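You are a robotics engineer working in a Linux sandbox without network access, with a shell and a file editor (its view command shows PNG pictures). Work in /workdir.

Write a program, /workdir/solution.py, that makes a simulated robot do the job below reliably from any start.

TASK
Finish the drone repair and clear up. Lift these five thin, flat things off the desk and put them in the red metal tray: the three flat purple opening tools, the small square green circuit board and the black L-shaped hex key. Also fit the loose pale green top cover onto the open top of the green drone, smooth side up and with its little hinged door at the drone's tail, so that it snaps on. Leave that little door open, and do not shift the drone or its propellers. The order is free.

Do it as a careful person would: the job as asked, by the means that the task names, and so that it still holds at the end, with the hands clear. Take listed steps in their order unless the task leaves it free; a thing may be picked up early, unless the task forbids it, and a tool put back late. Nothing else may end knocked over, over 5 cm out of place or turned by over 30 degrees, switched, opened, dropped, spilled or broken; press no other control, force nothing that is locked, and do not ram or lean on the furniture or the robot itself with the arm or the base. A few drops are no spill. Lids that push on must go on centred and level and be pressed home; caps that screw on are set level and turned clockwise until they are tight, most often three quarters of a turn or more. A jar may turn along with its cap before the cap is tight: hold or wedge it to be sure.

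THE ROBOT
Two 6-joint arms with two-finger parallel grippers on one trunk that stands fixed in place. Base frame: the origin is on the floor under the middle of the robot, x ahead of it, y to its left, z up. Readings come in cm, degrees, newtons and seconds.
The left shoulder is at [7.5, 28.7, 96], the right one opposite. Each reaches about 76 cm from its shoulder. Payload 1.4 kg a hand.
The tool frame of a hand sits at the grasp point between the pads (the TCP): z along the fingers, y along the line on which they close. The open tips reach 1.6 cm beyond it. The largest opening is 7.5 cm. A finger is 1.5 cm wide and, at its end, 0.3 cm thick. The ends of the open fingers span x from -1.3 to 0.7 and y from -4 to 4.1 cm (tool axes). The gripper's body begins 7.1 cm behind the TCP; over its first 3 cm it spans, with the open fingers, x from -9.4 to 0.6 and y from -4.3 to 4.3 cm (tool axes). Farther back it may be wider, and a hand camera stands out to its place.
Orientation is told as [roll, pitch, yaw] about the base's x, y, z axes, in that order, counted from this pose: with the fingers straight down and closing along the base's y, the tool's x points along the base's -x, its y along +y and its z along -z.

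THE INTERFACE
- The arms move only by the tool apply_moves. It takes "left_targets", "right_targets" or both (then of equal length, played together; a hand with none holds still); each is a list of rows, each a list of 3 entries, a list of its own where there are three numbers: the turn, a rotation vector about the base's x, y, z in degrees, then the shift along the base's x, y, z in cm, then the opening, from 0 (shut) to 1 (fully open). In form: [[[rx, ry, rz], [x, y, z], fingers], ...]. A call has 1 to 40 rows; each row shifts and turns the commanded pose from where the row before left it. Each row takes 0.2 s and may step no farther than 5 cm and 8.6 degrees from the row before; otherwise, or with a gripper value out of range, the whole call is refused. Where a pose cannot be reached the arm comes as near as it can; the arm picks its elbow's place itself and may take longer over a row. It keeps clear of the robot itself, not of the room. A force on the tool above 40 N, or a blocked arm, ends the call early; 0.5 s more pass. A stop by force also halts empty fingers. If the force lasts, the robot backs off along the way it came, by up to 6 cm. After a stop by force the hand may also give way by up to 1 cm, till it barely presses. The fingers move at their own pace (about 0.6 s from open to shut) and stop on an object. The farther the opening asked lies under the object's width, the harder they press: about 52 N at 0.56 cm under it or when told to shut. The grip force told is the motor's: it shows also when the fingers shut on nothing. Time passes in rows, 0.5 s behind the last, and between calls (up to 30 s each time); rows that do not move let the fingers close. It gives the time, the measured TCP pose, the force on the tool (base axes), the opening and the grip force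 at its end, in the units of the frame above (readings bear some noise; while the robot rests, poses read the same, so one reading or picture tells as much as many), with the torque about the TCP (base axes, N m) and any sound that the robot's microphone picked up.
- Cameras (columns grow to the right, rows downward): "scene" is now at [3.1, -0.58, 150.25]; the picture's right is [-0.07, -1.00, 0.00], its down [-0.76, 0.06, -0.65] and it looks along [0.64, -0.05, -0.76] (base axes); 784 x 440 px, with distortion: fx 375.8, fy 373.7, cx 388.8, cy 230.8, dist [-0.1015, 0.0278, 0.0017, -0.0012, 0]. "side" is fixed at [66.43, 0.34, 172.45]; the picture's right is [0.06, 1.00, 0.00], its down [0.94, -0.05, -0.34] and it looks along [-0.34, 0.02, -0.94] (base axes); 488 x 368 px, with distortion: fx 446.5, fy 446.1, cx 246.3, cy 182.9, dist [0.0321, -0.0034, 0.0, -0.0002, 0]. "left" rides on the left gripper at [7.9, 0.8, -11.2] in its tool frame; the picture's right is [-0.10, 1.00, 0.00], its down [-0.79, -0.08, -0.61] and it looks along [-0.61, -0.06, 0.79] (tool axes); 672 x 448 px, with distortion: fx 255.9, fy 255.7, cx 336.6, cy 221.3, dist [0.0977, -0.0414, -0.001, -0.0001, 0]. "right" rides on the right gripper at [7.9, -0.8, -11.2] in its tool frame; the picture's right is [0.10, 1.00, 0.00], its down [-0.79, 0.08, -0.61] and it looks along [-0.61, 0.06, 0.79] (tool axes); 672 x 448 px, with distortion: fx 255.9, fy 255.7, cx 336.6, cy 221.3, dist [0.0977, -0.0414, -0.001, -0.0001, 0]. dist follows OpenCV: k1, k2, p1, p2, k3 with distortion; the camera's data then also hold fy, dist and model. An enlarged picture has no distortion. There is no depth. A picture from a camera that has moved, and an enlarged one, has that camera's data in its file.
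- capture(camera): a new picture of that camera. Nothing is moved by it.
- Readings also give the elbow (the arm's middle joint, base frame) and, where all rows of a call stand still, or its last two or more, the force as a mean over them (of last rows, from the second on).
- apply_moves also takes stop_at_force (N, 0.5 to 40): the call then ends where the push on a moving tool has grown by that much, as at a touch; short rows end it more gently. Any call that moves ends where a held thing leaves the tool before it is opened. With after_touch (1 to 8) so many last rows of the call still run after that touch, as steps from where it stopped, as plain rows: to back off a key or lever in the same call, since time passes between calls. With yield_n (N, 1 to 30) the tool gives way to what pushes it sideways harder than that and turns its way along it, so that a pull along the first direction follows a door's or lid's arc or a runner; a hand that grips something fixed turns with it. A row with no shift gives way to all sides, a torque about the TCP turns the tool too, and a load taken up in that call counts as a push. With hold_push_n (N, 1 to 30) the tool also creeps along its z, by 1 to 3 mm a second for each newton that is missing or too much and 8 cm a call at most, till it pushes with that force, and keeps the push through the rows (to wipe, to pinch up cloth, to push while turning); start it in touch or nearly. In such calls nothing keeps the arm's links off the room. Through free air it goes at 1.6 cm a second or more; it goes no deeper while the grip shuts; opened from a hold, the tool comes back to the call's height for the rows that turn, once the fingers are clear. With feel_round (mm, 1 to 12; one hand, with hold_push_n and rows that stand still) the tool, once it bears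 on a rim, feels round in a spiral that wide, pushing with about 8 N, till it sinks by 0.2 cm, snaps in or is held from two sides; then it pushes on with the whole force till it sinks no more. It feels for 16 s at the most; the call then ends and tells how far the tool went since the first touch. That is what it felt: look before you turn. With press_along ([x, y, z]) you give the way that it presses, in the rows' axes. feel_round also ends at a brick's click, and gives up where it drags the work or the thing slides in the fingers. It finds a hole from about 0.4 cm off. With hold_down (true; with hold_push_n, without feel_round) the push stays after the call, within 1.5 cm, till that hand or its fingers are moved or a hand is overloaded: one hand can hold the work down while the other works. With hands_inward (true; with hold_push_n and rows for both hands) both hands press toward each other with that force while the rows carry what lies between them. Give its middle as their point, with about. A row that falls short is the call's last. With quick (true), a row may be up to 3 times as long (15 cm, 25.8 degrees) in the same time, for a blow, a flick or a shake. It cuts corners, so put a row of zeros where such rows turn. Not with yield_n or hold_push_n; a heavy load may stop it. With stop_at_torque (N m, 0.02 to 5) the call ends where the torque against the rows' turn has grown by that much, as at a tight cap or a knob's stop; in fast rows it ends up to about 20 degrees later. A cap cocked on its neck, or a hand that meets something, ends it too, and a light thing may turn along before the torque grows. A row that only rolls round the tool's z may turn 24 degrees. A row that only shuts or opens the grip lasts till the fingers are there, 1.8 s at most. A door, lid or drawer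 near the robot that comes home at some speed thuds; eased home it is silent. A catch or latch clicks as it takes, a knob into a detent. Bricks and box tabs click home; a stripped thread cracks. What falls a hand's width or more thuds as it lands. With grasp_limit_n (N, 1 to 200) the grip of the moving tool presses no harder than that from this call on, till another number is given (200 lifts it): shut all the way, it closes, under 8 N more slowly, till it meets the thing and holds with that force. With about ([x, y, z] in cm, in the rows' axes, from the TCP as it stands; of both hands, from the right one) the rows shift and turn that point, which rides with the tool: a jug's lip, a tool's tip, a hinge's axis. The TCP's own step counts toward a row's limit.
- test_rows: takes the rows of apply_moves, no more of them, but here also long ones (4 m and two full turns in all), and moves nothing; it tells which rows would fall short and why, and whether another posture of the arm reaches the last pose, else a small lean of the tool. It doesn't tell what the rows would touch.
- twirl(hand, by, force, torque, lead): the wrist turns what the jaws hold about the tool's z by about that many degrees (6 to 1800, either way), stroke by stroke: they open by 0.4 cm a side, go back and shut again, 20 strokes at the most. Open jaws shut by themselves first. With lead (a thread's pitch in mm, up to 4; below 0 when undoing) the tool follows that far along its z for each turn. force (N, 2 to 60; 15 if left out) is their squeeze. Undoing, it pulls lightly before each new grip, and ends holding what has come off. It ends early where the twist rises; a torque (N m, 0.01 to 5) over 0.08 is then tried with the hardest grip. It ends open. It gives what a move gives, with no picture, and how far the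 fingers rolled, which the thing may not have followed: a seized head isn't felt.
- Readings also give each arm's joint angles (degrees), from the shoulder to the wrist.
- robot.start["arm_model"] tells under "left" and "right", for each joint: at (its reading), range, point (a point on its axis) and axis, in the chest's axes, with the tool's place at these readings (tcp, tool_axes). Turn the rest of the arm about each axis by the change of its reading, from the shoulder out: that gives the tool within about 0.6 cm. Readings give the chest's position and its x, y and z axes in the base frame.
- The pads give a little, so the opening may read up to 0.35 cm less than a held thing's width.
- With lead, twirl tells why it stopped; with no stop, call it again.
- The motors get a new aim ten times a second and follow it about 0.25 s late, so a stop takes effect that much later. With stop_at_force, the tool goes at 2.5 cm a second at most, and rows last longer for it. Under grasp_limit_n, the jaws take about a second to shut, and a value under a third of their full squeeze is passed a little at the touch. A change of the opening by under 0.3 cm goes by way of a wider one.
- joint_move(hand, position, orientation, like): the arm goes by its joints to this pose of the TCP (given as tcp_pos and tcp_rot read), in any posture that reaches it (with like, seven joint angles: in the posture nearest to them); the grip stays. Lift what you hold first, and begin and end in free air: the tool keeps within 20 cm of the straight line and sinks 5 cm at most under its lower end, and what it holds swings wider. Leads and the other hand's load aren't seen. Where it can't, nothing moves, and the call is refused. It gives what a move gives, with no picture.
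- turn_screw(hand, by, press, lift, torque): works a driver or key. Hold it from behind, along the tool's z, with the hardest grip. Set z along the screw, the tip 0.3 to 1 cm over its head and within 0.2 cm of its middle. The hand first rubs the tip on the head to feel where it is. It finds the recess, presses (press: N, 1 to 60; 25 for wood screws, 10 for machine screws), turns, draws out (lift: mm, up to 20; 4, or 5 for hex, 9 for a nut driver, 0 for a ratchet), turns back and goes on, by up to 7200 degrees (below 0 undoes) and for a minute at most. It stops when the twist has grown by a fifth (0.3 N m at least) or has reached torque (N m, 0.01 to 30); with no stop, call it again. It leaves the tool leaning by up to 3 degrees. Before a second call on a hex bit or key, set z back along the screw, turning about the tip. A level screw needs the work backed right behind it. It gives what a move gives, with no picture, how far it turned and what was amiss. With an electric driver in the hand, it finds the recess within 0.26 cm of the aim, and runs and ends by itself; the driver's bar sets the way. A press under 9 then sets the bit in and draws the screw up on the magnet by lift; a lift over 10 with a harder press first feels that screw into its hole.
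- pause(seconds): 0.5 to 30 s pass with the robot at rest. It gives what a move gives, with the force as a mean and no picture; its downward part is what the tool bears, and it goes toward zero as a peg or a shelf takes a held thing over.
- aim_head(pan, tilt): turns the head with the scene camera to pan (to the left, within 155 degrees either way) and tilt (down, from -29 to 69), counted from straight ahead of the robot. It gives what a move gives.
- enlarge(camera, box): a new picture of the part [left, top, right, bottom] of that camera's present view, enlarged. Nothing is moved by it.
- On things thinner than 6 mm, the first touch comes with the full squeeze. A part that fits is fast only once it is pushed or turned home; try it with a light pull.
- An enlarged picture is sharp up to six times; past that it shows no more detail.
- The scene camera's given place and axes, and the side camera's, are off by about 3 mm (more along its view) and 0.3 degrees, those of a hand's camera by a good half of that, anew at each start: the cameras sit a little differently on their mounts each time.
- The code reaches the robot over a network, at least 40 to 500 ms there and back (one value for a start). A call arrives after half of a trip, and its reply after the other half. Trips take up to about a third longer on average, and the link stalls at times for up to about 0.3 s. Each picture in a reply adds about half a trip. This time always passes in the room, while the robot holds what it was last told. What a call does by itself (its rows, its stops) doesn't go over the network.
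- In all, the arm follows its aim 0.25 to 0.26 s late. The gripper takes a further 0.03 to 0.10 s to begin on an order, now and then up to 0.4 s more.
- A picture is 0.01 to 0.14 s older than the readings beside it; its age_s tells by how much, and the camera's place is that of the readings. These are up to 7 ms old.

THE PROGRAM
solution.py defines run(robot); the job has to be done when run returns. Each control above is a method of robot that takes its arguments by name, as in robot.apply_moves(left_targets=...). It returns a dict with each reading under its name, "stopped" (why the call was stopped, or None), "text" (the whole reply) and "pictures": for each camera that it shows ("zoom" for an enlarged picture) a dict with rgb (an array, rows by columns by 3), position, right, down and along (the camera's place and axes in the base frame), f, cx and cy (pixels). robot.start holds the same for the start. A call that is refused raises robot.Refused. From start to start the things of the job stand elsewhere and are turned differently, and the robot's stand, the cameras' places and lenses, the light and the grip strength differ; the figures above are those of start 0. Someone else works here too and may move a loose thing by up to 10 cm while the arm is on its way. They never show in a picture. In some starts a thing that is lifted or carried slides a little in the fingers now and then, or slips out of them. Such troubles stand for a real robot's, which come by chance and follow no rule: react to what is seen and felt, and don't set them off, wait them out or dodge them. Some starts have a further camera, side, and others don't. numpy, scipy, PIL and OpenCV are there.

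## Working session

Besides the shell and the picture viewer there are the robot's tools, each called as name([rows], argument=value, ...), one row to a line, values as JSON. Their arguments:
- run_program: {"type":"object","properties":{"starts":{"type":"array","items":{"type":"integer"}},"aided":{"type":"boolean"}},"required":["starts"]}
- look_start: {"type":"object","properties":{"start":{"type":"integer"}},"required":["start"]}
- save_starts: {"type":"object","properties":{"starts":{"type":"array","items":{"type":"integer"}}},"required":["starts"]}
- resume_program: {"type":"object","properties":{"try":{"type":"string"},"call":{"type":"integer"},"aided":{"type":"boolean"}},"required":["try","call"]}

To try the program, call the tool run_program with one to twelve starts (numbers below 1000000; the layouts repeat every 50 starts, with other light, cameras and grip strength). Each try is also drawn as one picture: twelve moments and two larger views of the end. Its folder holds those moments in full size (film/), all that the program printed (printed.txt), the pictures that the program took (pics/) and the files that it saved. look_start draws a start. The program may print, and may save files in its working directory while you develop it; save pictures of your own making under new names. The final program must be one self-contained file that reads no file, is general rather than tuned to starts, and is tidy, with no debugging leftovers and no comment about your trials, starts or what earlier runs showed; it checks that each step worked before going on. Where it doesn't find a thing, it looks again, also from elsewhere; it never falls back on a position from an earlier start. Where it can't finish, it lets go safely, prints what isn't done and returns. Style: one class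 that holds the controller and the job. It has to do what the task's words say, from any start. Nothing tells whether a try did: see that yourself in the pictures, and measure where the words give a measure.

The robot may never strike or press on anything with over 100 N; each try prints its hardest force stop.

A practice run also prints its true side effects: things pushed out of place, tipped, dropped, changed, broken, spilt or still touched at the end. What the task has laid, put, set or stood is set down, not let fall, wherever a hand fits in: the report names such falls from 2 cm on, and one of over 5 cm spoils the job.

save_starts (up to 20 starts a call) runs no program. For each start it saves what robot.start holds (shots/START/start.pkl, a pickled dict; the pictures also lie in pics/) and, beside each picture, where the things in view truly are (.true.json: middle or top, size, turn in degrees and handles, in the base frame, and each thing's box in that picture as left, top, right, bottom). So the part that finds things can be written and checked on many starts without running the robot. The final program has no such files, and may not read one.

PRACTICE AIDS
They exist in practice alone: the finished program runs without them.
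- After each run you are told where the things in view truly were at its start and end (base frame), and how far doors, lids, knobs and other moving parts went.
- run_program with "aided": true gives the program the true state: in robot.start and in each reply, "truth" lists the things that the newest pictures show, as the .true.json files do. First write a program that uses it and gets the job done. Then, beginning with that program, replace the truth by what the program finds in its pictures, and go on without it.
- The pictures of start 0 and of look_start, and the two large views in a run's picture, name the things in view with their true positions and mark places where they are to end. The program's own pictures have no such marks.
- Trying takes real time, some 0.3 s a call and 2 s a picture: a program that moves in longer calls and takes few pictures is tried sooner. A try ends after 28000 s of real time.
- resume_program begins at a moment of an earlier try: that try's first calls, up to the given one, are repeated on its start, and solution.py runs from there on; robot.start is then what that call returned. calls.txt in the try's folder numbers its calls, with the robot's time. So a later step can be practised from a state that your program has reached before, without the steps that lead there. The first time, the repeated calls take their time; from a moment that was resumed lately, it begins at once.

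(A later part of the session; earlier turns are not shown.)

```bash
cd /workdir && cat src/a_*.py src/b_*.py
```

```text
"""Fit the top cover on the drone and clear five flat things from the desk into the red tray.

The head camera maps the desk. The hands find their true pose on that map by the
grain of the wood, which makes up for the error in the joints' readings.
Lengths are in cm, angles in degrees, and poses are 4 x 4 matrices.
"""
import re
from itertools import product
from types import SimpleNamespace

import cv2
import numpy as np
from scipy.ndimage import gaussian_filter1d
from scipy.optimize import least_squares, minimize
from scipy.spatial.transform import Rotation

DESK = 75.0                                   # height of the desk
MAP_CORNER = np.array([74.0, 58.0])           # far left corner of the map
MAP_SHAPE = (1000, 2320)
MAP_CELL = 0.05
WOOD = np.array([140.0, 115.0, 85.0])         # the colour that the desk is balanced to
DOWN = np.diag([-1.0, 1.0, -1.0])             # tool axes with the fingers straight down


# ---------------------------------------------------------------- poses

def pose(position=(0, 0, 0), turn=np.eye(3)):
    matrix = np.eye(4)
    matrix[:3, :3], matrix[:3, 3] = turn, position
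    return matrix


def euler(axes, angles):
    return Rotation.from_euler(axes, angles, degrees=True).as_matrix()


def flat_pose(x, y, yaw, z=DESK):
    return pose((x, y, z), euler("z", yaw))


def apply(matrix, points):
    return np.asarray(points, float) @ matrix[:3, :3].T + matrix[:3, 3]


def inverse(matrix):
    return pose(-matrix[:3, :3].T @ matrix[:3, 3], matrix[:3, :3].T)


def turn_vector(turn):
    return Rotation.from_matrix(turn).as_rotvec(degrees=True)


def yaw_of(matrix):
    return np.degrees(np.arctan2(matrix[1, 0], matrix[0, 0]))


def wrap(angle, period=360):
    return (angle + period / 2) % period - period / 2


def nudged(matrix, step):
    """The pose shifted by step[:3] and turned by step[3:] about its own origin."""
    turn = Rotation.from_rotvec(step[3:], degrees=True).as_matrix()
    return pose(matrix[:3, 3] + step[:3], turn @ matrix[:3, :3])


def raised(matrix, height):
    return pose((0, 0, height)) @ matrix


def difference(goal, now):
    """The step that nudged() needs to get from now to goal."""
    return np.r_[goal[:3, 3] - now[:3, 3], turn_vector(goal[:3, :3] @ now[:3, :3].T)]


# ---------------------------------------------------------------- cameras

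def make_view(picture):
    axes = Rotation.from_matrix(np.array([picture["right"], picture["down"], picture["along"]]).T)
    lens = np.array([[picture["f"], 0, picture["cx"]],
                     [0, picture.get("fy", picture["f"]), picture["cy"]], [0, 0, 1.0]])
    return SimpleNamespace(rgb=np.asarray(picture["rgb"], np.float32), lens=lens, hidden=None,
                           pose=pose(picture["position"], axes.as_matrix()),
                           dist=np.array(picture.get("dist", np.zeros(5)), float))


def project(view, points):
    local = apply(inverse(view.pose), points)
    depth = np.maximum(local[..., 2], 1e-3)
    x, y = local[..., 0] / depth, local[..., 1] / depth
    k1, k2, p1, p2 = view.dist[:4]
    r2 = np.minimum(x * x + y * y, 2.6)
    radial = 1 + k1 * r2 + k2 * r2 * r2
    x, y = (x * radial + 2 * p1 * x * y + p2 * (r2 + 2 * x * x),
            y * radial + p1 * (r2 + 2 * y * y) + 2 * p2 * x * y)
    return np.stack([view.lens[0, 0] * x + view.lens[0, 2], view.lens[1, 1] * y + view.lens[1, 2]], -1)


def sight_lines(view, pixels):
    flat = cv2.undistortPoints(np.asarray(pixels, float).reshape(-1, 1, 2), view.lens, view.dist)
    return np.c_[flat.reshape(-1, 2), np.ones(len(flat))]


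def on_plane(camera, lines, height=DESK):
    rays = lines @ camera[:3, :3].T
    return camera[:3, 3] + rays * ((height - camera[2, 3]) / rays[:, 2])[:, None]


def to_world(view, pixels, height=DESK):
    return on_plane(view.pose, sight_lines(view, pixels), height)


def top_view(views, corner, shape, cell, height=DESK):
    """Views from one place, redrawn as one that looks straight down; far is up and left is left."""
    eye = views[0].pose[:3, 3]
    focal = (eye[2] - height) / cell
    lens = np.array([[focal, 0, (corner[1] - eye[1]) / cell], [0, focal, (corner[0] - eye[0]) / cell], [0, 0, 1]])
    rows, columns = np.meshgrid(np.arange(1.5, shape[0], 4), np.arange(1.5, shape[1], 4), indexing="ij")
    grid = np.stack([corner[0] - cell * rows, corner[1] - cell * columns, np.full_like(rows, height)], -1)
    total, weights = np.zeros((*shape, 3), np.float32), np.zeros(shape, np.float32)
    for view in views:
        source = cv2.resize(project(view, grid).astype(np.float32), shape[::-1])
        u, v = source[..., 0], source[..., 1]
        high, wide = view.rgb.shape[:2]
        weight = np.clip(np.minimum(np.minimum(u, wide - 2 - u), np.minimum(v, high - 2 - v)) - 1, 0, 40) ** 2
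        if view.hidden is not None:
            weight *= cv2.remap(view.hidden, source, None, cv2.INTER_NEAREST) == 0
        total += cv2.remap(view.rgb, source, None, cv2.INTER_CUBIC) * weight[..., None]
        weights += weight
    rgb = np.maximum(total / np.maximum(weights, 1e-6)[..., None], 0)
    return SimpleNamespace(rgb=rgb, seen=weights > 0, lens=lens, dist=np.zeros(5), cell=cell, hidden=None,
                           pose=pose(eye, [[0, -1, 0], [-1, 0, 0], [0, 0, -1]]))


def patch(views, centre, radius, cell, height=DESK):
    size = 4 * round(radius / cell / 2)
    return top_view(views, np.asarray(centre[:2]) + size * cell / 2, (size, size), cell, height)


def sample(image, pixels):
    pixels = np.asarray(pixels, np.float32)
    values = cv2.remap(image, pixels.reshape(len(pixels), -1, 2), None, cv2.INTER_LINEAR, borderValue=np.nan)
    return values.reshape(pixels.shape[:-1] + image.shape[2:])


def hiding(view, solids):
    """A copy of the view in which convex solids, given by points, are blanked out."""
    hidden = np.zeros(view.rgb.shape[:2], np.uint8) if view.hidden is None else view.hidden.copy()
    for solid in solids:
        pixels = project(view, solid).clip(-9000, 9000).round().astype(np.int32)
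        cv2.fillConvexPoly(hidden, cv2.convexHull(pixels), 1)
    return SimpleNamespace(**{**vars(view), "hidden": hidden})


def grain(rgb):
    grey = np.log(cv2.cvtColor(rgb, cv2.COLOR_RGB2GRAY) + 8)
    return np.clip(cv2.GaussianBlur(grey, (0, 0), 1.0) - cv2.GaussianBlur(grey, (0, 0), 4), -0.1, 0.1)


def match_grain(view, chart, search, half=24, stride=32):
    """Pairs of pixels in the view and places on the desk that show the same grain."""
    ahead = to_world(view, [[view.lens[0, 2], view.lens[1, 2] * 0.7]])[0]
    top = patch([view], ahead, 18, MAP_CELL)
    texture = grain(top.rgb)
    offset = np.round(project(chart, to_world(top, [[0, 0]]))[0]).astype(int)
    here, there = [], []
    for row in range(half + 4, len(texture) - half - 4, stride):
        for column in range(half + 4, len(texture) - half - 4, stride):
            box = np.s_[row - half:row + half, column - half:column + half]
            u, v = offset + (column, row) - half - search
            reach = 2 * (half + search)
            window = chart.grain[max(v, 0):max(v + reach, 0), max(u, 0):max(u + reach, 0)]
            if not top.seen[box].all() or min(window.shape) < 2 * half + 4:
                continue
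            score = cv2.matchTemplate(window, texture[box], cv2.TM_CCOEFF_NORMED)
            _, best, _, (i, j) = cv2.minMaxLoc(score)
            if best > 0.3 and 0 < j < score.shape[0] - 1 and 0 < i < score.shape[1] - 1:
                sides = np.array([[score[j, i - 1], score[j - 1, i]], [score[j, i + 1], score[j + 1, i]]])
                fine = 0.5 * (sides[0] - sides[1]) / (sides.sum(0) - 2 * best - 1e-9)
                there.append(np.array([max(u, 0) + i, max(v, 0) + j]) + fine + half)
                here.append((column, row))
    if len(here) < 8:
        return np.zeros((0, 2)), np.zeros((0, 3))
    return project(view, to_world(top, here)), to_world(chart, there)


def locate(view, chart, searches=((60, 0.15), (6, 0.05))):
    """Correct the view's pose and colours against the map. False if the desk is not recognised."""
    guess = view.pose
    for search, tolerance in searches:
        pixels, places = match_grain(view, chart, search)
        good = np.zeros(0, bool)
        if len(pixels):
            lines = sight_lines(view, pixels)
            good = cv2.findHomography(lines[:, :2], places[:, :2], cv2.RANSAC, tolerance, maxIters=5000)[1].ravel() > 0
        if good.sum() < 14:
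            view.pose = guess
            return False
        start = view.pose
        fit = least_squares(lambda step: (on_plane(nudged(start, step), lines[good]) - places[good])[:, :2].ravel(),
                            np.zeros(6), loss="soft_l1", f_scale=0.02)
        view.pose = nudged(start, fit.x)
    if fit.fun.std() > 0.04 or np.linalg.norm(difference(view.pose, guess)[3:]) > 10:
        view.pose = guess
        return False
    ratio = sample(chart.rgb, project(chart, places[good])) / (sample(view.rgb, pixels[good]) + 1)
    view.gain = np.nanmedian(ratio, axis=0).astype(np.float32)
    view.rgb = view.rgb * view.gain
    view.matches = int(good.sum())
    return True


def make_chart(views):
    chart = top_view(views, MAP_CORNER, MAP_SHAPE, MAP_CELL)
    chart.gain = (WOOD / np.median(chart.rgb[340:660:4, ::4].reshape(-1, 3), axis=0)).astype(np.float32)
    chart.rgb *= chart.gain
    chart.grain = grain(chart.rgb)
    chart.hidden = cv2.dilate(np.uint8(~chart.seen), np.ones((5, 5)))
    return chart
```

```bash
cd /workdir && cat src/g_*.py
```

```text
# ---------------------------------------------------------------- the job

PLAY = np.array([0.23, 0.8, 0.45, 0.27, 0.26, 0.33])       # how far friction lets each joint trail
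PARK = {"left": pose((20, 47, 100), DOWN), "right": pose((20, -47, 100), DOWN)}
SEAT = pose((0.92, -0.08, 3.33), euler("xyz", (-1.2, -2.4, -0.2)))     # of the cover on the drone
RELEASE = 0.9                                              # how much the fingers open to let go
TRIES = 5


class DroneRepair:
    """Drives the two arms and does the job. A step that fails raises RuntimeError and is tried anew."""

    def __init__(self, robot):
        self.robot = robot
        self.state = robot.start
        self.models = {hand: make_arm(robot.start, hand) for hand in PARK}     # as the readings have them
        self.arms = dict(self.models)                          # as the cameras have them
        self.sightings = {hand: [] for hand in PARK}
        self.error = {hand: np.zeros(6) for hand in PARK}      # what the arms above leave unexplained
        self.lag = {hand: np.zeros(6) for hand in PARK}        # commanded less read joint angles
        self.opening = {hand: FULL_OPENING for hand in PARK}
        self.held = {hand: None for hand in PARK}              # name, and pose in the tool frame
        self.chart = self.edge = self.clutter = self.drone = self.tray = self.berths = None
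        self.loose = {}                                        # poses of the things still to move
        self.stowed = {}                                       # poses in the tray's frame
        self.snapped = False

    # ------------------------------------------------------------ moving

    def reading(self, hand):
        return pose(self.state[hand + "_tcp_pos"], euler("xyz", self.state[hand + "_tcp_rot"]) @ DOWN)

    def joints(self, hand):
        model = self.models[hand]
        return solve(model, self.reading(hand), np.array(self.state[hand + "_joint angles"])[model.used], -5)[0][0]

    def tool(self, hand):
        return nudged(forward(self.arms[hand], self.joints(hand))[0][0], self.error[hand])

    def width(self, hand):
        return self.state[hand + "_grip_width"]

    def send(self, hand, poses, **options):
        """Shift the commanded pose by the steps between some poses."""
        rows = []
        for before, after in zip(poses, poses[1:]):
            step = difference(after, before)
            count = max(1, int(np.ceil(max(np.linalg.norm(step[:3]) / 4.9, np.linalg.norm(step[3:]) / 8.4))))
            rows += [[(step[3:] / count).tolist(), (step[:3] / count).tolist(), self.opening[hand] / FULL_OPENING]] * count
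        for first in range(0, len(rows), 40):
            self.state = self.robot.apply_moves(**{hand + "_targets": rows[first:first + 40]}, **options)
            for sound in re.findall("snap|pop", str(self.state.get("heard"))):
                self.snapped = sound == "snap"
            if self.state["stopped"]:
                self.lag[hand] = np.zeros(6)
                raise RuntimeError(f"the {hand} arm stopped: {self.state['stopped']}")

    def follow(self, hand, path, touch=False):
        """Run through rows of joint angles, leading each joint by as much as it trails."""
        start, lag = self.joints(hand), self.lag[hand]
        commands, reached = [start + lag], start
        for joints in path:
            moving = np.abs(joints - reached) > 0.06
            lag = np.where(moving, np.sign(joints - reached) * PLAY, lag)
            reached = np.where(moving, joints, reached)
            commands.append(reached + lag)
        self.send(hand, forward(self.models[hand], np.array(commands))[0])
        end = self.joints(hand)
        trailing = commands[-1] - end
        free = np.where(np.abs(end - start) > 3 * PLAY, lag, trailing.clip(-1.3 * PLAY, 1.3 * PLAY))
        self.lag[hand] = trailing if touch else free

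    def route_to(self, hand, goal, pace):
        return route(self.arms[hand], self.joints(hand), nudged(goal, -self.error[hand]), pace)

    def line(self, hand, goal, pace=2.5, touch=False):
        self.follow(hand, self.route_to(hand, goal, pace), touch)

    def settle(self, hand, goal, tolerance=0.1):
        for _ in range(3):
            self.line(hand, goal, 1.0)
            if np.linalg.norm(difference(goal, self.tool(hand)) * [1, 1, 1, 0.1, 0.1, 0.1]) < tolerance:
                break

    def lower(self, hand, goal, height):
        """Line up over a pose, then sink to a height above it."""
        above = raised(goal, max(self.tool(hand)[2, 3] - goal[2, 3], height))
        if np.linalg.norm(difference(above, self.tool(hand))) > 0.3:
            self.line(hand, above)
        self.settle(hand, raised(goal, height), 0.15)

    def rise(self, hand, height):
        self.line(hand, raised(self.tool(hand), height), 1.5)

    def travel(self, hand, goal):
        """Move to a pose, or as far above it as it takes to pass over all that is on the way."""
        name, hold = self.held[hand] or (None, None)
        points = gripper_points(self.width(hand), max(self.width(hand), self.opening[hand]))
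        if name:
            points = np.r_[points, apply(hold, THINGS[name].body)]
        ceiling = np.maximum(ceilings(self.relief(name), [1.1])[0], DESK + 1.5)
        tools = forward(self.arms[hand], self.route_to(hand, goal, 1.0))[0]
        places = carried([nudged(tool, self.error[hand]) for tool in tools], points)
        level = (tools[:, 2, 3] + self.error[hand][2] + (ceiling[cells_of(places)] - places[..., 2]).max(1)).max()
        if level > self.tool(hand)[2, 3] + 0.2:
            self.rise(hand, level - self.tool(hand)[2, 3])
        self.line(hand, raised(goal, max(0, level - goal[2, 3])), 2.5 if name else 3.5)

    def park(self, hand):
        if np.linalg.norm(difference(PARK[hand], self.tool(hand))[:3]) > 5:
            if self.tool(hand)[2, 3] < DESK + 12:
                self.rise(hand, DESK + 14 - self.tool(hand)[2, 3])
            self.opening[hand] = FULL_OPENING
            self.line(hand, PARK[hand], 4)

    def grip(self, hand, opening, **options):
        self.opening[hand] = float(np.clip(opening, 0, FULL_OPENING))
        self.send(hand, [np.eye(4)] * 2, **options)

    # ------------------------------------------------------------ looking

    def enlarge(self, camera, view, points):
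        pixels = project(view, points).clip(0, view.rgb.shape[1::-1])
        box = [int(value) for value in (*pixels.min(0), *pixels.max(0))]
        return make_view(self.robot.enlarge(camera=camera, box=box)["pictures"]["zoom"])

    def survey(self):
        """Map the desk with the head camera."""
        for hand in PARK:
            self.park(hand)
        self.state = self.robot.aim_head(pan=0, tilt=58)
        whole = make_view(self.robot.capture(camera="scene")["pictures"]["scene"])
        tiles = [self.enlarge("scene", whole, [(x, middle + side, DESK) for x in span for side in (-15, 15)])
                 for span in ((25, 48), (46, 72)) for middle in (-41, -14, 14, 41)]
        self.chart = make_chart(tiles)
        self.edge, self.clutter = study_desk(self.chart)

    def look(self, hand):
        """Take a picture with a hand, and learn from it where the hand truly is."""
        view = make_view(self.robot.capture(camera=hand)["pictures"][hand])
        mount = inverse(self.reading(hand)) @ view.pose
        view.pose = self.tool(hand) @ mount
        if not locate(view, self.chart):
            raise RuntimeError(f"the {hand} camera does not recognise the desk")
        tool, joints = view.pose @ inverse(mount), self.joints(hand)
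        self.sightings[hand].append((joints, tool))
        self.arms[hand] = calibrated(self.models[hand], self.sightings[hand])
        self.error[hand] = difference(tool, forward(self.arms[hand], joints)[0][0])
        return hiding(view, gripper_solids(tool, self.width(hand)))

    def without_others(self, view, name):
        """The view with the other loose things blanked out, so that none is taken for this one."""
        return hiding(view, [apply(raised(place, height), THINGS[other].body * 1.05)
                             for other, place in self.loose.items() if other not in (name, "cover")
                             for height in (0, 0.4)])

    def spot(self, hand, name):
        """Find a loose thing afresh with the hand that hovers over it. Gives how far off it was."""
        view, expected = self.without_others(self.look(hand), name), self.loose[name]
        place, score = fit_thing(name, view, expected)
        if score < 0.7:
            place, score = max((place, score), find_thing(name, view, expected[:3, 3], 17), key=lambda fit: fit[1])
        self.note('spot', name, score, place)
        if score < 0.55:
            raise RuntimeError(f"the {name} is no longer where it was")
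        self.loose[name] = place
        return np.linalg.norm(apply(place, THINGS[name].body) - apply(expected, THINGS[name].body), axis=1).max()

    def check_hold(self, hand):
        """Look at what the hand holds, and note how it lies in the fingers."""
        name, hold = self.held[hand]
        view = self.look(hand)
        place, score = fit_thing(name, view, self.tool(hand) @ hold)
        self.note('hold', name, score, inverse(self.tool(hand) @ hold) @ place)
        if score > 0.4:
            self.held[hand] = name, inverse(self.tool(hand)) @ place
        return view

    def note(self, *a):
        pass

    def take_stock(self):
        self.survey()
        self.drone, score = find_drone(self.chart, (47, 15), 28)
        self.note('drone', score, self.drone)
        self.tray, score = find_tray(self.chart, (47, 0), 28)
        self.note('tray', score, self.tray)
        self.berths = berths_in(self.tray, self.arms["right"])
        self.loose = {}
        desk = hiding(self.chart, [apply(self.tray, slab((-6.4, 6.4), (-5.2, 5.2), (0, TRAY_HEIGHT), 20))])
        for name in THINGS:
            if name in self.stowed or name == "cover" and self.snapped:
                continue
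            centre = (47, 25) if name == "cover" else (47, -20)
            place, score = find_thing(name, self.without_others(desk, name), centre, 32)
            self.note('stock', name, score, place)
            if score > 0.55:
                self.loose[name] = place

    def relief(self, without=None, body=True):
        """The heights of all that stands on the desk."""
        things = [relief_of(apply(raised(place, THINGS[name].height), THINGS[name].body * (1, 1, 0.4)), 0.3)
                  for name, place in self.loose.items() if name != without]
        return np.max([self.clutter, drone_relief(self.drone, body), relief_of(np.vstack(tray_walls(self.tray)), 0.2), *things], 0)

    def pile(self):
        """The heights of what lies in the tray."""
        pile = np.zeros_like(self.clutter)
        for name, place in self.stowed.items():
            body = apply(self.tray @ place, THINGS[name].body)
            body[:, 2] = DESK + pile[cells_of(body)].max() + THINGS[name].height
            pile = np.maximum(pile, relief_of(body, 0.4))
        return pile

    # ------------------------------------------------------------ picking up

    def plan_for_tray(self, name, options):
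        """The pinch that also lets the thing be laid in the tray most easily."""
        levels, pile, best = ceilings(self.relief(name)), self.pile(), None
        costs = {}
        for option in options[:40]:
            if best and option.cost + 0.9 > best.total:
                break
            if option.width not in costs:
                costs[option.width] = tightness(room(levels, self.berths, gripper_points(option.width, option.width + RELEASE)))
            usable = np.isfinite(costs[option.width])
            cost, option.end = best_berth(name, inverse(option.tool) @ self.loose[name], self.berths[usable],
                                          costs[option.width][usable], self.tray, levels, pile)
            option.total = option.cost + cost
            if option.total < (best.total if best else np.inf):
                best = option
        return best

    def plan_for_drone(self, options):
        """The pinch that also lets the cover be set on the drone most easily."""
        place, best = self.loose["cover"], None
        if not options or not room(ceilings(self.relief("cover")), [place], THINGS["cover"].body)[0] > 0.4:
            return None
        levels = ceilings(self.relief("cover", body=False))
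        ends = np.array([self.drone @ SEAT @ inverse(place) @ option.tool for option in options])
        costs = tightness(room(levels, ends, gripper_points(5.4, 5.4 + RELEASE))) + [option.cost for option in options]
        costs[~within_reach(self.arms["left"], ends)] = np.inf
        if np.isfinite(costs.min()):
            best = options[costs.argmin()]
            best.end, best.total = ends[costs.argmin()], costs.min()
        return best

    def plan(self, hand, name):
        place, arm, relief = self.loose[name], self.arms[hand], self.relief(name)
        options = pinch_options(name, place, arm, ceilings(relief), self.edge)
        plan = self.plan_for_drone(options) if name == "cover" else self.plan_for_tray(name, options)
        plan = plan or slide_option(name, place, arm, relief, self.edge)
        if not plan:
            raise RuntimeError(f"there is no way to get at the {name}")
        plan.hold = inverse(plan.tool) @ place
        self.note('plan', name, plan)
        return plan

    def fetch(self, hand, name):
        """Pick a thing up, first drawing it into the open if need be. Gives the plan that was used."""
        for _ in range(8):
            plan = self.plan(hand, name)
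            self.opening[hand] = FULL_OPENING
            self.travel(hand, raised(plan.tool, HOVER))
            if self.spot(hand, name) > 0.8:
                continue
            self.grip(hand, plan.opening)
            self.lower(hand, self.aim(name, plan), 2.0)
            if self.spot(hand, name) > 0.8:
                self.rise(hand, HOVER - 2.0)
                continue
            goal = self.aim(name, plan)
            self.settle(hand, raised(goal, 1.0))
            self.line(hand, raised(goal, -0.7), 0.5, touch=True)
            if plan.shift is None:
                self.pinch(hand, name, plan)
                return plan
            self.send(hand, [pose(share * plan.shift) for share in np.linspace(0, 1, 16)])
            self.loose[name] = pose(plan.shift) @ self.loose[name]
            self.rise(hand, HOVER)
            self.grip(hand, FULL_OPENING)
            self.spot(hand, name)
        raise RuntimeError(f"the {name} could not be brought within the fingers")

    def aim(self, name, plan):
        """The plan's tool pose, moved in the desk's plane to where the thing is now seen."""
        moved = self.loose[name] @ inverse(plan.tool @ plan.hold)
        goal = apply(moved, plan.tool[:3, 3] - (0, 0, TIP))
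        return pose((*goal[:2], plan.tool[2, 3]), euler("z", yaw_of(moved)) @ plan.tool[:3, :3])

    def pinch(self, hand, name, plan):
        self.grip(hand, 0, grasp_limit_n=25)
        self.note('shut', name, self.width(hand), self.tool(hand))
        if not max(0.12, plan.width - 0.7) < self.width(hand) < plan.width + 0.6:
            self.grip(hand, plan.opening)
            raise RuntimeError(f"the fingers missed the {name}")
        self.held[hand] = name, inverse(self.tool(hand)) @ self.loose.pop(name)
        self.check_hold(hand)
        self.rise(hand, HOVER)
        self.check_hold(hand)

    def release(self, hand):
        self.held[hand] = None
        self.grip(hand, self.width(hand) + RELEASE)

    # ------------------------------------------------------------ the tray

    def stow(self, name, hand="right"):
        plan = self.fetch(hand, name)
        self.travel(hand, raised(plan.end, HOVER - 0.4))
        for height in (2.0, 0.2):
            view = self.check_hold(hand)
            tray, score = fit_tray(view, self.tray)
            self.note('tray', score, inverse(self.tray) @ tray)
            if score < 0.4:
                raise RuntimeError("the tray is no longer where it was")
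            self.tray = tray
            if height > 1:
                heading = heading_of(plan.end, 90) - 90
                berths = berths_in(tray, self.arms[hand], heading + np.array([-8, 0, 8]), 0.6)
                levels = ceilings(self.relief())
                costs = tightness(room(levels, berths, gripper_points(plan.width, plan.width + RELEASE)))
                cost, goal = best_berth(name, self.held[hand][1], berths, costs, tray, levels, self.pile())
                self.note('berth', cost, goal)
                if not np.isfinite(cost):
                    raise RuntimeError(f"the {name} does not fit into the tray as it is held")
            self.lower(hand, goal, height)
        place = self.tool(hand) @ self.held[hand][1]
        self.release(hand)
        self.rise(hand, HOVER)
        self.grip(hand, FULL_OPENING)
        view = self.look(hand)
        view = hiding(view, near_walls(self.tray, view.pose[:3, 3]))
        seen, score = fit_thing(name, view, laid_flat(place, DESK + TRAY_FLOOR + 0.2))
        if score < 0.6:
            seen, score = max((seen, score), find_thing(name, view, place[:3, 3], 8, TRAY_FLOOR + 0.2), key=lambda fit: fit[1])
        self.note('stowed', name, score, inverse(place) @ seen)
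        if score < 0.4 or not in_tray(self.tray, seen[:3, 3]):
            raise RuntimeError(f"the {name} is not seen in the tray")
        self.stowed[name] = inverse(self.tray) @ seen

    # ------------------------------------------------------------ the cover

    def fit_cover(self, hand="left"):
        plan = self.plan(hand, "cover")
        self.travel(hand, tool_pose(self.drone[:3, 3] + (0, 0, 9), 0, 10))
        self.drone, score = fit_drone([self.look(hand)], self.drone, NEARLY_LEVEL)
        self.note('drone', score, self.drone)
        self.fetch(hand, "cover")
        seat = self.drone @ SEAT
        self.travel(hand, raised(seat @ inverse(self.held[hand][1]), 3))
        for height in (1.2, 0.3, 0.0, -0.2):
            if height > 0.1:
                self.check_hold(hand)
            self.lower(hand, seat @ inverse(self.held[hand][1]), height)
            self.note('down', height, self.snapped, inverse(seat) @ self.tool(hand) @ self.held[hand][1])
            if self.snapped:
                break
        self.release(hand)
        self.rise(hand, HOVER)
        place, score = fit_cover([self.look(hand)], seat, NEARLY_LEVEL * 0.3)
        self.note('seated', score, self.snapped, inverse(seat) @ place)
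        if not self.snapped:
            top = self.tool(hand)
            goal = tool_pose(apply(place, (-0.6, 0, 1.2)), heading_of(top, 90) - 90, 10)
            self.grip(hand, 1.5)
            self.lower(hand, goal, 0.5)
            for depth in (0.3, 0.8, 1.4, 2.0):
                self.line(hand, raised(goal, -depth), 0.4, touch=True)
                self.note('press', depth, self.snapped)
                if self.snapped:
                    break
            self.rise(hand, HOVER)

    # ------------------------------------------------------------ the whole job

    def run(self):
        tries = dict.fromkeys(THINGS, 0)
        for _ in range(4):
            self.take_stock()
            if not self.loose:
                break
            try:
                for name in list(self.loose):
                    tries[name] += 1
                    if name == "cover":
                        self.park("right")
                        self.fit_cover()
                    else:
                        self.stow(name)
            except RuntimeError as setback:
                print("Setback:", setback)
                for hand in PARK:
                    if self.held[hand]:
                        self.release(hand)


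def run(robot):
    DroneRepair(robot).run()
```

```bash
cd /workdir && cat src/c_*.py src/d_*.py src/e_*.py
```

```text
# ---------------------------------------------------------------- shapes
# The drone and its cover are described with x toward the nose, y to the left and z above the desk.

DRONE_RIM = [
    [(-6.01, -3.26, 2.7), (-4.48, -3.34, 2.8), (-3.47, -2.32, 3.11), (0.42, -2.35, 3.12)],
    [(2.9, -3.14, 3.36), (4.14, -2.99, 3.51), (5.37, -2.84, 3.51), (6.05, -2.47, 3.5), (6.71, -1.8, 3.55),
     (6.81, -1.14, 3.54), (6.9, 1.0, 3.55), (6.67, 1.94, 3.58), (6.04, 2.64, 3.57), (5.47, 2.96, 3.57),
     (4.18, 3.16, 3.48), (2.93, 3.33, 3.33)],
    [(0.39, 2.6, 3.11), (-1.37, 2.31, 3.11), (-3.38, 2.27, 3.11), (-4.44, 3.33, 2.83), (-5.78, 3.24, 2.74)],
    [(-5.46, 1.92, 3.29), (-5.51, -1.78, 3.31)]]
DRONE_ARMS = [[(2.1, 3.3, 3.1), (4.2, 8.4, 3.5)], [(2.1, -3.3, 3.1), (4.2, -8.4, 3.5)],
              [(-4.7, 3.9, 1.6), (-8.4, 8.8, 1.7)], [(-4.5, -3.9, 1.6), (-8.2, -8.9, 1.7)]]
DRONE_MOTORS = [[(4.35, 8.8, 4.7), (4.4, 9.0, 0.3)], [(4.35, -8.8, 4.7), (4.4, -9.0, 0.3)],
                [(-8.57, 8.95, 2.6), (-8.57, 8.95, 1.7)], [(-8.32, -9.17, 2.6), (-8.32, -9.17, 1.7)]]
DRONE_BLADES = [[(4.5, 9.2, 5.1), (1.5, 4.8, 5.0)], [(4.7, 8.3, 5.3), (1.1, 4.1, 5.2)],
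                [(4.3, -8.6, 5.2), (9.3, -8.0, 5.1)], [(4.9, -9.3, 5.2), (4.8, -14.5, 5.1)],
                [(-8.0, 9.2, 3.1), (-7.6, 3.7, 3.0)], [(-8.7, 8.6, 3.1), (-10.7, 3.9, 3.1)],
                [(-8.4, -9.0, 3.1), (-3.0, -9.6, 3.0)], [(-8.0, -9.9, 3.1), (-9.2, -15.0, 3.0)]]
COVER_EDGE = [
    [(-5.79, -2.05, 0.48), (-4.85, -3.42, 0.1), (-3.74, -3.44, 0.1), (-2.53, -2.34, 0.27), (-1.32, -2.34, 0.21),
     (-0.33, -2.53, 0.2), (0.76, -3.56, 0.14), (2.56, -3.47, 0.06), (4.2, -3.06, 0.12), (5.79, -2.19, 0.25),
     (6.26, -1.0, 0.33), (6.24, 0.69, 0.4), (6.05, 2.3, 0.42), (4.97, 3.15, 0.4), (2.6, 3.48, 0.37),
     (0.8, 3.5, 0.42), (-0.18, 2.54, 0.37)],
    [(-0.01, 3.17, 0.45), (-2.43, 3.23, 0.48), (-3.74, 4.51, 0.49), (-5.25, 4.4, 0.46)]]
COVER_DOOR = [[(-6.01, 2.38, 1.48), (-6.59, 2.55, 1.53), (-8.41, 2.51, 1.67), (-8.65, 2.35, 1.62),
               (-8.49, -1.6, 1.54), (-8.36, -2.11, 1.45), (-6.57, -1.91, 1.38), (-6.13, -1.82, 1.36)]]
TRAY_HALF = np.array([6.15, 4.94])            # to the middle of the rim
TRAY_HEIGHT = 3.35
TRAY_FLOOR = 0.2
TRAY_RIM = [[(a * x, a * y, TRAY_HEIGHT) for x, y in side] for a in (1, -1)
            for side in (((TRAY_HALF[0], -4), (TRAY_HALF[0], 4)), ((5.2, TRAY_HALF[1]), (-5.2, TRAY_HALF[1])))]


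def trace(lines, step=0.25):
    """Points along polylines, and the direction of the line at each."""
    points, directions = [], []
    for line in lines:
        line = np.array(line, float)
        for start, span in zip(line, np.diff(line, axis=0)):
            length = np.linalg.norm(span)
            count = max(1, round(length / step))
            points += [start + span * (i + 0.5) / count for i in range(count)]
            directions += [span / length] * count
    return np.array(points), np.array(directions)


def slab(xs, ys, zs, step=0.5):
    """Points that fill a box."""
    axes = [np.linspace(low, high, 1 + int(np.ceil((high - low) / step))) for low, high in (xs, ys, zs)]
    return np.stack(np.meshgrid(*axes, indexing="ij"), -1).reshape(-1, 3)


def colours(rgb):
    """Masks of the colours that matter, in a picture balanced to the wood."""
    r, g, b = np.moveaxis(np.log(cv2.GaussianBlur(rgb, (0, 0), 1.0).clip(0) + 5), -1, 0)
    dark = (np.maximum(r, g) < 4.0) & (g - r > -0.4)
    return {"pale": (g - r > 0.02) & (g - r < 0.24) & (b - g < -0.1) & (g > 4.0),
            "green": (g - r > -0.03) & (b - g < -0.02) & (g > 3.5),
            "purple": (g - r < -0.2) & (b - g > 0.08) & (r > 3.6),
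            "red": (g - r < -0.55) & (b - g < 0.08) & (r > 3.4),
            "blue": (b - r > 0.3) & (g > r),
            "wood": (np.abs(g - r + 0.2) < 0.1) & (np.abs(b - g + 0.3) < 0.12) & (r > 4.2),
            "grey": dark | (np.abs(g - r) < 0.17) & (np.abs(b - g) < 0.19),
            "dark": dark}


def greenness(rgb):
    return rgb[..., 1] - 0.82 * rgb[..., 0]


def whiteness(rgb):
    return 0.5 * np.ascontiguousarray(rgb[..., 2])


def best_match(top, layers, yaws, radius):
    """The flat pose at which points agree best with colour masks; layers are (colour, points, weight)."""
    height = top.pose[2, 3] - top.lens[0, 0] * top.cell
    half = int(radius / top.cell)
    best = (-np.inf, None)
    for yaw in yaws:
        kernels = {colour: np.zeros((2 * half + 1, 2 * half + 1), np.float32) for colour, _, _ in layers}
        for colour, points, weight in layers:
            cells = np.round(half - (points @ euler("z", yaw).T)[:, :2] / top.cell).astype(int)
            np.add.at(kernels[colour], (cells[:, 0], cells[:, 1]), weight / len(cells))
        score = sum(cv2.filter2D(top.masks[colour], -1, kernel, borderType=cv2.BORDER_CONSTANT)
                    for colour, kernel in kernels.items())
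        _, value, _, pixel = cv2.minMaxLoc(score)
        if value > best[0]:
            best = (value, flat_pose(*to_world(top, [pixel], height)[0, :2], yaw))
    return best


def colour_masks(view, centre, radius, height, shrink=3):
    """Soft colour masks of a part of the desk as seen from above, in cells of shrink mm."""
    fine = patch([view], centre, radius, 0.1, DESK + height)
    masks = {colour: cv2.GaussianBlur((mask & fine.seen).astype(np.float32), (0, 0), 0.55 * shrink + 0.3)
             for colour, mask in dict(colours(fine.rgb), seen=fine.seen).items()}
    return SimpleNamespace(lens=fine.lens / [[shrink], [shrink], [1]], dist=fine.dist, pose=fine.pose, cell=0.1 * shrink,
                           masks={colour: mask[::shrink, ::shrink].copy() for colour, mask in masks.items()})


def find_line(view, image, points, directions, reach, ridge):
    """Where a ridge or a falling edge crosses each point's normal: pixel, normal in 1/cm, strength."""
    pixels = project(view, points)
    along = project(view, points + 0.05 * directions) - pixels
    along /= np.linalg.norm(along, axis=1, keepdims=True) + 1e-9
    normal = np.c_[-along[:, 1], along[:, 0]]
    scale = view.lens[0, 0] / apply(inverse(view.pose), points)[:, 2:]
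    steps = np.arange(-reach - 0.1, reach + 0.105, 0.01)
    across = pixels[:, None] + (normal * scale)[:, None] * steps[:, None]
    profile = np.mean([sample(image, across + (side * along * scale)[:, None]) for side in (-0.06, 0, 0.06)], 0)
    if ridge:
        response = -40 * gaussian_filter1d(profile, 4, order=2, mode="nearest")
    else:
        response = -7.5 * gaussian_filter1d(profile, 3, order=1, mode="nearest")
    response = np.nan_to_num(response)[:, 10:-10]
    peak, strength = response.argmax(1), response.max(1)
    strength[(peak == 0) | (peak == response.shape[1] - 1) | np.isnan(profile).any(1)] = 0
    return pixels + normal * scale * steps[10:-10][peak, None], normal / scale, strength


def fit_lines(views, lines, feature, ridge, guess, stiffness, reaches=(0.5, 0.3, 0.15, 0.1)):
    """Fit the pose of polylines to the views. Also gives the share of them that the pictures bear out."""
    model, model_directions = trace(lines)
    images = [feature(view.rgb) if view.hidden is None else np.where(view.hidden, np.float32("nan"), feature(view.rgb))
              for view in views]
    step = np.zeros(6)
    for reach in reaches:
        now = nudged(guess, step)
        points, directions = apply(now, model), model_directions @ now[:3, :3].T
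        found, expected = [], 0
        for view, image in zip(views, images):
            pixels, normals, strength = find_line(view, image, points, directions, reach, ridge)
            sight = view.pose[:3, 3] - points
            facing = np.sum(np.cross(directions, now[:3, 2]) * sight, 1) / np.linalg.norm(sight, axis=1)
            shown = (ridge | (facing > -0.35)) & ~np.isnan(sample(image, project(view, points)))
            use = shown & (strength > 3)
            found.append((view, model[use], pixels[use], normals[use]))
            expected += shown.sum()

        def misses(trial):
            moved = nudged(guess, trial)
            return np.concatenate([np.sum((project(view, apply(moved, part)) - pixels) * normals, 1)
                                   for view, part, pixels, normals in found])

        def cost(trial):
            soft = max(0.025, reach / 5)
            miss = misses(trial) / soft
            return np.r_[soft * np.sign(miss) * np.sqrt(np.log1p(miss ** 2)), trial * stiffness]

        step = least_squares(cost, step, max_nfev=15).x
    return nudged(guess, step), np.sum(np.abs(misses(step)) < 0.06) / max(expected, 40)


ON_DESK = np.array([0.01, 0.01, 2, 0.3, 0.3, 0.002])       # stiffness of a fit, per cm and per degree
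NEARLY_LEVEL = np.array([0.01, 0.01, 0.1, 0.02, 0.02, 0.002])


def fit_drone(views, guess, stiffness=ON_DESK, **more):
    return fit_lines(views, DRONE_RIM, greenness, True, guess, stiffness, **more)


def fit_cover(views, guess, stiffness=ON_DESK, **more):
    return fit_lines(views, COVER_EDGE + COVER_DOOR, greenness, False, guess, stiffness, **more)


def find_drone(view, centre, radius):
    top = colour_masks(view, centre, radius, 3.0)
    inside = slab((-4.5, 5.5), (-1.5, 1.5), (0, 0))
    beside = np.r_[slab((-2.5, 0), (4.5, 7), (0, 0)), slab((-2.5, 0), (-7, -4.5), (0, 0)), slab((9, 10), (-3, 3), (0, 0))]
    layers = [("pale", trace(DRONE_RIM + DRONE_ARMS)[0], 1), ("pale", np.r_[inside, beside], -1),
              ("dark", inside, 0.4)]
    guess = best_match(top, layers, range(0, 360, 4), 13)[1]
    return max((fit_drone([view], guess @ flat_pose(0, 0, yaw, 0)) for yaw in (0, -3, 3, 180)), key=lambda fit: fit[1])


def find_cover(view, centre, radius, height=0.0):
    top = colour_masks(view, centre, radius, height + 0.5)
    points, directions = trace(COVER_EDGE + COVER_DOOR)
    outward = np.cross(directions, (0, 0, 1))
    layers = [("pale", np.r_[points - 0.4 * outward, slab((-7, 5), (-1.5, 1.5), (0, 0))], 1),
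              ("pale", points + 0.6 * outward, -1)]
    score, guess = best_match(top, layers, range(0, 360, 5), 11)
    found, share = fit_cover([view], raised(guess, height))
    return found, share * (score > 0.5)


def fit_tray(view, guess):
    return fit_lines([view], TRAY_RIM, whiteness, True, guess, ON_DESK, (0.9, 0.5, 0.2, 0.1))


def find_tray(view, centre, radius):
    top = colour_masks(view, centre, radius, TRAY_HEIGHT)
    rim = trace(TRAY_RIM)[0]
    layers = [("red", np.r_[rim * 0.88, slab((-5, 5), (-4, 4), (0, 0), 1.0)], 1), ("red", rim, -0.6),
              ("red", rim * 1.6, -0.3)]
    score, guess = best_match(top, layers, range(0, 180, 4), 13)
    found, share = fit_tray(view, guess)
    return found, share * (score > 0.3)


# ---------------------------------------------------------------- the flat things
# Each has a colour, the outline of that colour, any further part, and places to pinch it:
# x, y, the direction square to the pinch, and the width there.

def flat_thing(colour, height, outline, pinches, blade=()):
    corners = np.array(outline, np.float32)
    grid = slab((-6, 6), (-4, 4), (0, 0), 0.1)
    depth = np.array([cv2.pointPolygonTest(corners, (float(x), float(y)), True) for x, y, _ in grid])
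    steel = slab(*blade, (0, 0), 0.3) if blade else np.zeros((0, 3))
    return SimpleNamespace(colour=colour, height=height, pinches=pinches, blade=steel,
                           inside=grid[(depth > 0.04) & (depth < 0.55)][::3], around=grid[np.abs(depth + 0.35) < 0.1][::3],
                           body=np.r_[trace([np.c_[np.r_[corners, corners[:1]], np.zeros(len(corners) + 1)]], 0.5)[0],
                                      np.c_[corners, np.zeros(len(corners))], grid[depth > 0.6][::53], steel[::2]])


THINGS = {
    "hex key": flat_thing("grey", 0.5, [(4.75, 3.35), (4.25, 3.35), (4.25, 0.7), (3.8, 0.25), (-4.75, 0.25), (-4.75, -0.25),
                                   (4.05, -0.25), (4.75, 0.45)],
                          [(1.0, 0, 0, 0.5), (-0.4, 0, 0, 0.5), (2.0, 0, 0, 0.5)]),
    "wedge": flat_thing("purple", 0.4, [(4.25, 0.27), (-1.8, 0.82), (-3.0, 0.75), (-4.27, 0.43), (-4.15, -1.02), (4.3, -0.27)],
                        [(-2.5, 0, 0, 1.65), (-2.0, 0, 0, 1.65), (-2.9, -0.05, 0, 1.65)]),
    "pry tool": flat_thing("purple", 0.4, [(4.35, 0), (3.7, 0.38), (-3.7, 0.38), (-4.35, 0), (-3.7, -0.38), (3.7, -0.38)],
                           [(0, 0, 0, 0.75), (1.3, 0, 0, 0.75), (-1.3, 0, 0, 0.75)]),
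    "case opener": flat_thing("purple", 0.4, [(3.2, 1.07), (-0.85, 1.07), (-0.85, -1.07), (3.55, -1.07)],
                              [(0.6, 0, 0, 2.15), (1.6, 0, 0, 2.15)], blade=((-3.6, -1.0), (-0.6, 0.6))),
    "board": flat_thing("green", 0.3, [(2.4, 2.2), (-2.4, 2.2), (-2.4, -2.2), (2.4, -2.2)],
                        [(0, 0, 0, 4.4), (0, 0, 90, 4.8)]),
}
FLAT_THINGS = list(THINGS)
THINGS["cover"] = SimpleNamespace(height=1.3, pinches=[(-1.4, 0.4, 0, 5.4)],
                                  body=np.r_[trace(COVER_EDGE + COVER_DOOR, 0.5)[0], slab((-6, 5), (-1.5, 1.5), (1, 1), 0.8)])
OVER = pose(turn=np.diag([1.0, -1.0, -1.0]))               # turns a flat thing on its back


def laid_flat(place, height):
    return flat_pose(*place[:2, 3], yaw_of(place), height) @ (OVER if place[2, 2] < 0 else np.eye(4))


def thing_layers(name):
    thing = THINGS[name]
    layers = [(thing.colour, thing.inside, 1.0), (thing.colour, thing.around, -1.0)]
    if len(thing.blade):
        return [(colour, points, 0.85 * weight) for colour, points, weight in layers] + [("grey", thing.blade, 0.15)]
    if name == "hex key":                                  # its short arm tells it from tweezers and cables
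        return [(colour, points[part], 0.5 * weight) for colour, points, weight in layers
                for part in (points[:, 1] > 0.8, points[:, 1] <= 0.8)]
    return layers


def fit_thing(name, view, guess, visible=0.3):
    """Refine the pose of a thing. Also gives how well it matches (1 at best), if such a share is visible."""
    if name == "cover":
        return fit_cover([view], guess, NEARLY_LEVEL)
    height = guess[2, 3] - DESK + 0.3
    top, layers = colour_masks(view, guess[:3, 3], 8, height, 1), thing_layers(name)

    def placed(step):
        return nudged(guess, np.r_[step[:2], 0, 0, 0, 10 * step[2]])

    def misfit(step):
        total = weights = 0
        for colour, points, weight in layers:
            pixels = project(top, apply(raised(placed(step), 0.3), points))
            total += weight * np.nan_to_num(sample(top.masks[colour], pixels)).mean()
            weights += abs(weight) * np.nan_to_num(sample(top.masks["seen"], pixels)).mean() / 2
        return -total / max(weights, visible) + 0.01 * np.sum(step ** 2)

    fit = minimize(misfit, np.zeros(3), method="Nelder-Mead",
                   options={"initial_simplex": np.r_[np.zeros((1, 3)), 0.25 * np.eye(3)], "xatol": 0.01})
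    return placed(fit.x), -fit.fun


def find_thing(name, view, centre, radius, height=0.0):
    """Search for a thing; a flat one may lie either way up."""
    if name == "cover":
        return find_cover(view, centre, radius, height)
    top = colour_masks(view, centre, radius, height + 0.3, 2)
    symmetric = name in ("board", "pry tool")
    fits = []
    for side in (np.eye(4),) if symmetric else (np.eye(4), OVER):
        layers = [(colour, apply(side, points), weight) for colour, points, weight in thing_layers(name)]
        guess = best_match(top, layers, range(0, 180 if symmetric else 360, 6), 6.5)[1]
        fits.append(fit_thing(name, view, raised(guess, height) @ side, 0.8))
    return max(fits, key=lambda fit: fit[1])


# ---------------------------------------------------------------- arms

def make_arm(start, hand):
    model, chest = start["arm_model"][hand], np.array(start["chest position"])
    axes = np.array(model["axis"], float)
    used = np.linalg.norm(axes, axis=1) > 0.5
    tool = Rotation.from_matrix(np.array(model["tool_axes"]).T).as_matrix()
    return SimpleNamespace(used=used, at=np.array(model["at"])[used], range=np.array(model["range"])[used],
                           points=np.array(model["point"])[used] + chest, tool=pose(model["tcp"] + chest, tool),
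                           axes=axes[used] / np.linalg.norm(axes[used], axis=1, keepdims=True))


def forward(arm, joints):
    """Tool poses for rows of joint angles, and each joint's axis and a point on it."""
    joints = np.atleast_2d(joints)
    chain, axes, points = np.tile(np.eye(4), (len(joints), 1, 1)), [], []
    for angles, at, axis, point in zip(joints.T, arm.at, arm.axes, arm.points):
        axes.append(chain[:, :3, :3] @ axis)
        points.append(chain[:, :3, :3] @ point + chain[:, :3, 3])
        link = np.tile(np.eye(4), (len(joints), 1, 1))
        link[:, :3, :3] = Rotation.from_rotvec((angles - at)[:, None] * axis, degrees=True).as_matrix()
        link[:, :3, 3] = point - link[:, :3, :3] @ point
        chain = chain @ link
    return chain @ arm.tool, np.stack(axes, 1), np.stack(points, 1)


def solve(arm, goals, near=None, margin=3.0):
    """Joint angles for tool poses, and which of them are within reach."""
    goals = np.reshape(goals, (-1, 4, 4))
    if near is None:
        bearing = np.degrees(np.arctan2(goals[:, 1, 3] - arm.points[0, 1], goals[:, 0, 3] - arm.points[0, 0]))
        yaw = np.degrees(np.arctan2(-goals[:, 0, 1], goals[:, 1, 1]))
        joints = np.tile([0, 45, 75, 50, 90, 0.0], (len(goals), 1))
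        joints[:, 0] = arm.axes[0, 2] * bearing
        joints[:, 5] = np.clip(-arm.axes[0, 2] * wrap(yaw - bearing), -110, 110)
    else:
        joints = np.broadcast_to(near, (len(goals), 6))
    for _ in range(30):
        tools, axes, points = forward(arm, joints)
        turn = Rotation.from_matrix(goals[:, :3, :3] @ tools[:, :3, :3].transpose(0, 2, 1)).as_rotvec()
        error = np.c_[goals[:, :3, 3] - tools[:, :3, 3], 20 * turn]
        if np.abs(error).max() < 0.002:
            break
        rates = np.concatenate([np.cross(axes, tools[:, None, :3, 3] - points), 20 * axes], 2)
        step = np.linalg.solve(rates @ rates.transpose(0, 2, 1) + np.eye(6), rates @ error[..., None])[..., 0]
        joints = np.clip(joints + np.degrees(step).clip(-20, 20), arm.range[:, 0] + margin, arm.range[:, 1] - margin)
    return joints, np.linalg.norm(error, axis=1) < 0.05



def calibrated(arm, sightings):
    """The arm with its joints' zeros set to fit pairs of read angles and true tool poses."""
    joints = np.array([angles for angles, _ in sightings])
    truth = np.array([tool for _, tool in sightings])

    def misses(offsets):
        tools = forward(arm, joints + offsets)[0]
        turns = turn_vector(truth[:, :3, :3] @ tools[:, :3, :3].transpose(0, 2, 1))
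        return np.r_[(truth - tools)[:, :3, 3].ravel(), 0.3 * turns.ravel(), 0.2 * offsets]

    return SimpleNamespace(**{**vars(arm), "at": arm.at - least_squares(misses, np.zeros(6)).x})


def route(arm, start, goal, pace):
    """Joint angles that take the tool along a straight line, easing in, at about so many cm a row."""
    end = solve(arm, goal, margin=0.5)[0][0]
    first = forward(arm, start)[0][0]
    step = difference(goal, first)
    count = int(np.ceil(max(np.linalg.norm(step[:3]) / pace, np.abs(end - start).max() / 6))) + 1
    shares = np.sin(np.linspace(0, np.pi / 2, count + 1)[1:, None])
    joints = start + shares * (end - start)
    tools = forward(arm, joints)[0]
    tools[:, :3, 3] = first[:3, 3] + shares * step[:3]
    return solve(arm, tools, joints, 0.5)[0]
```

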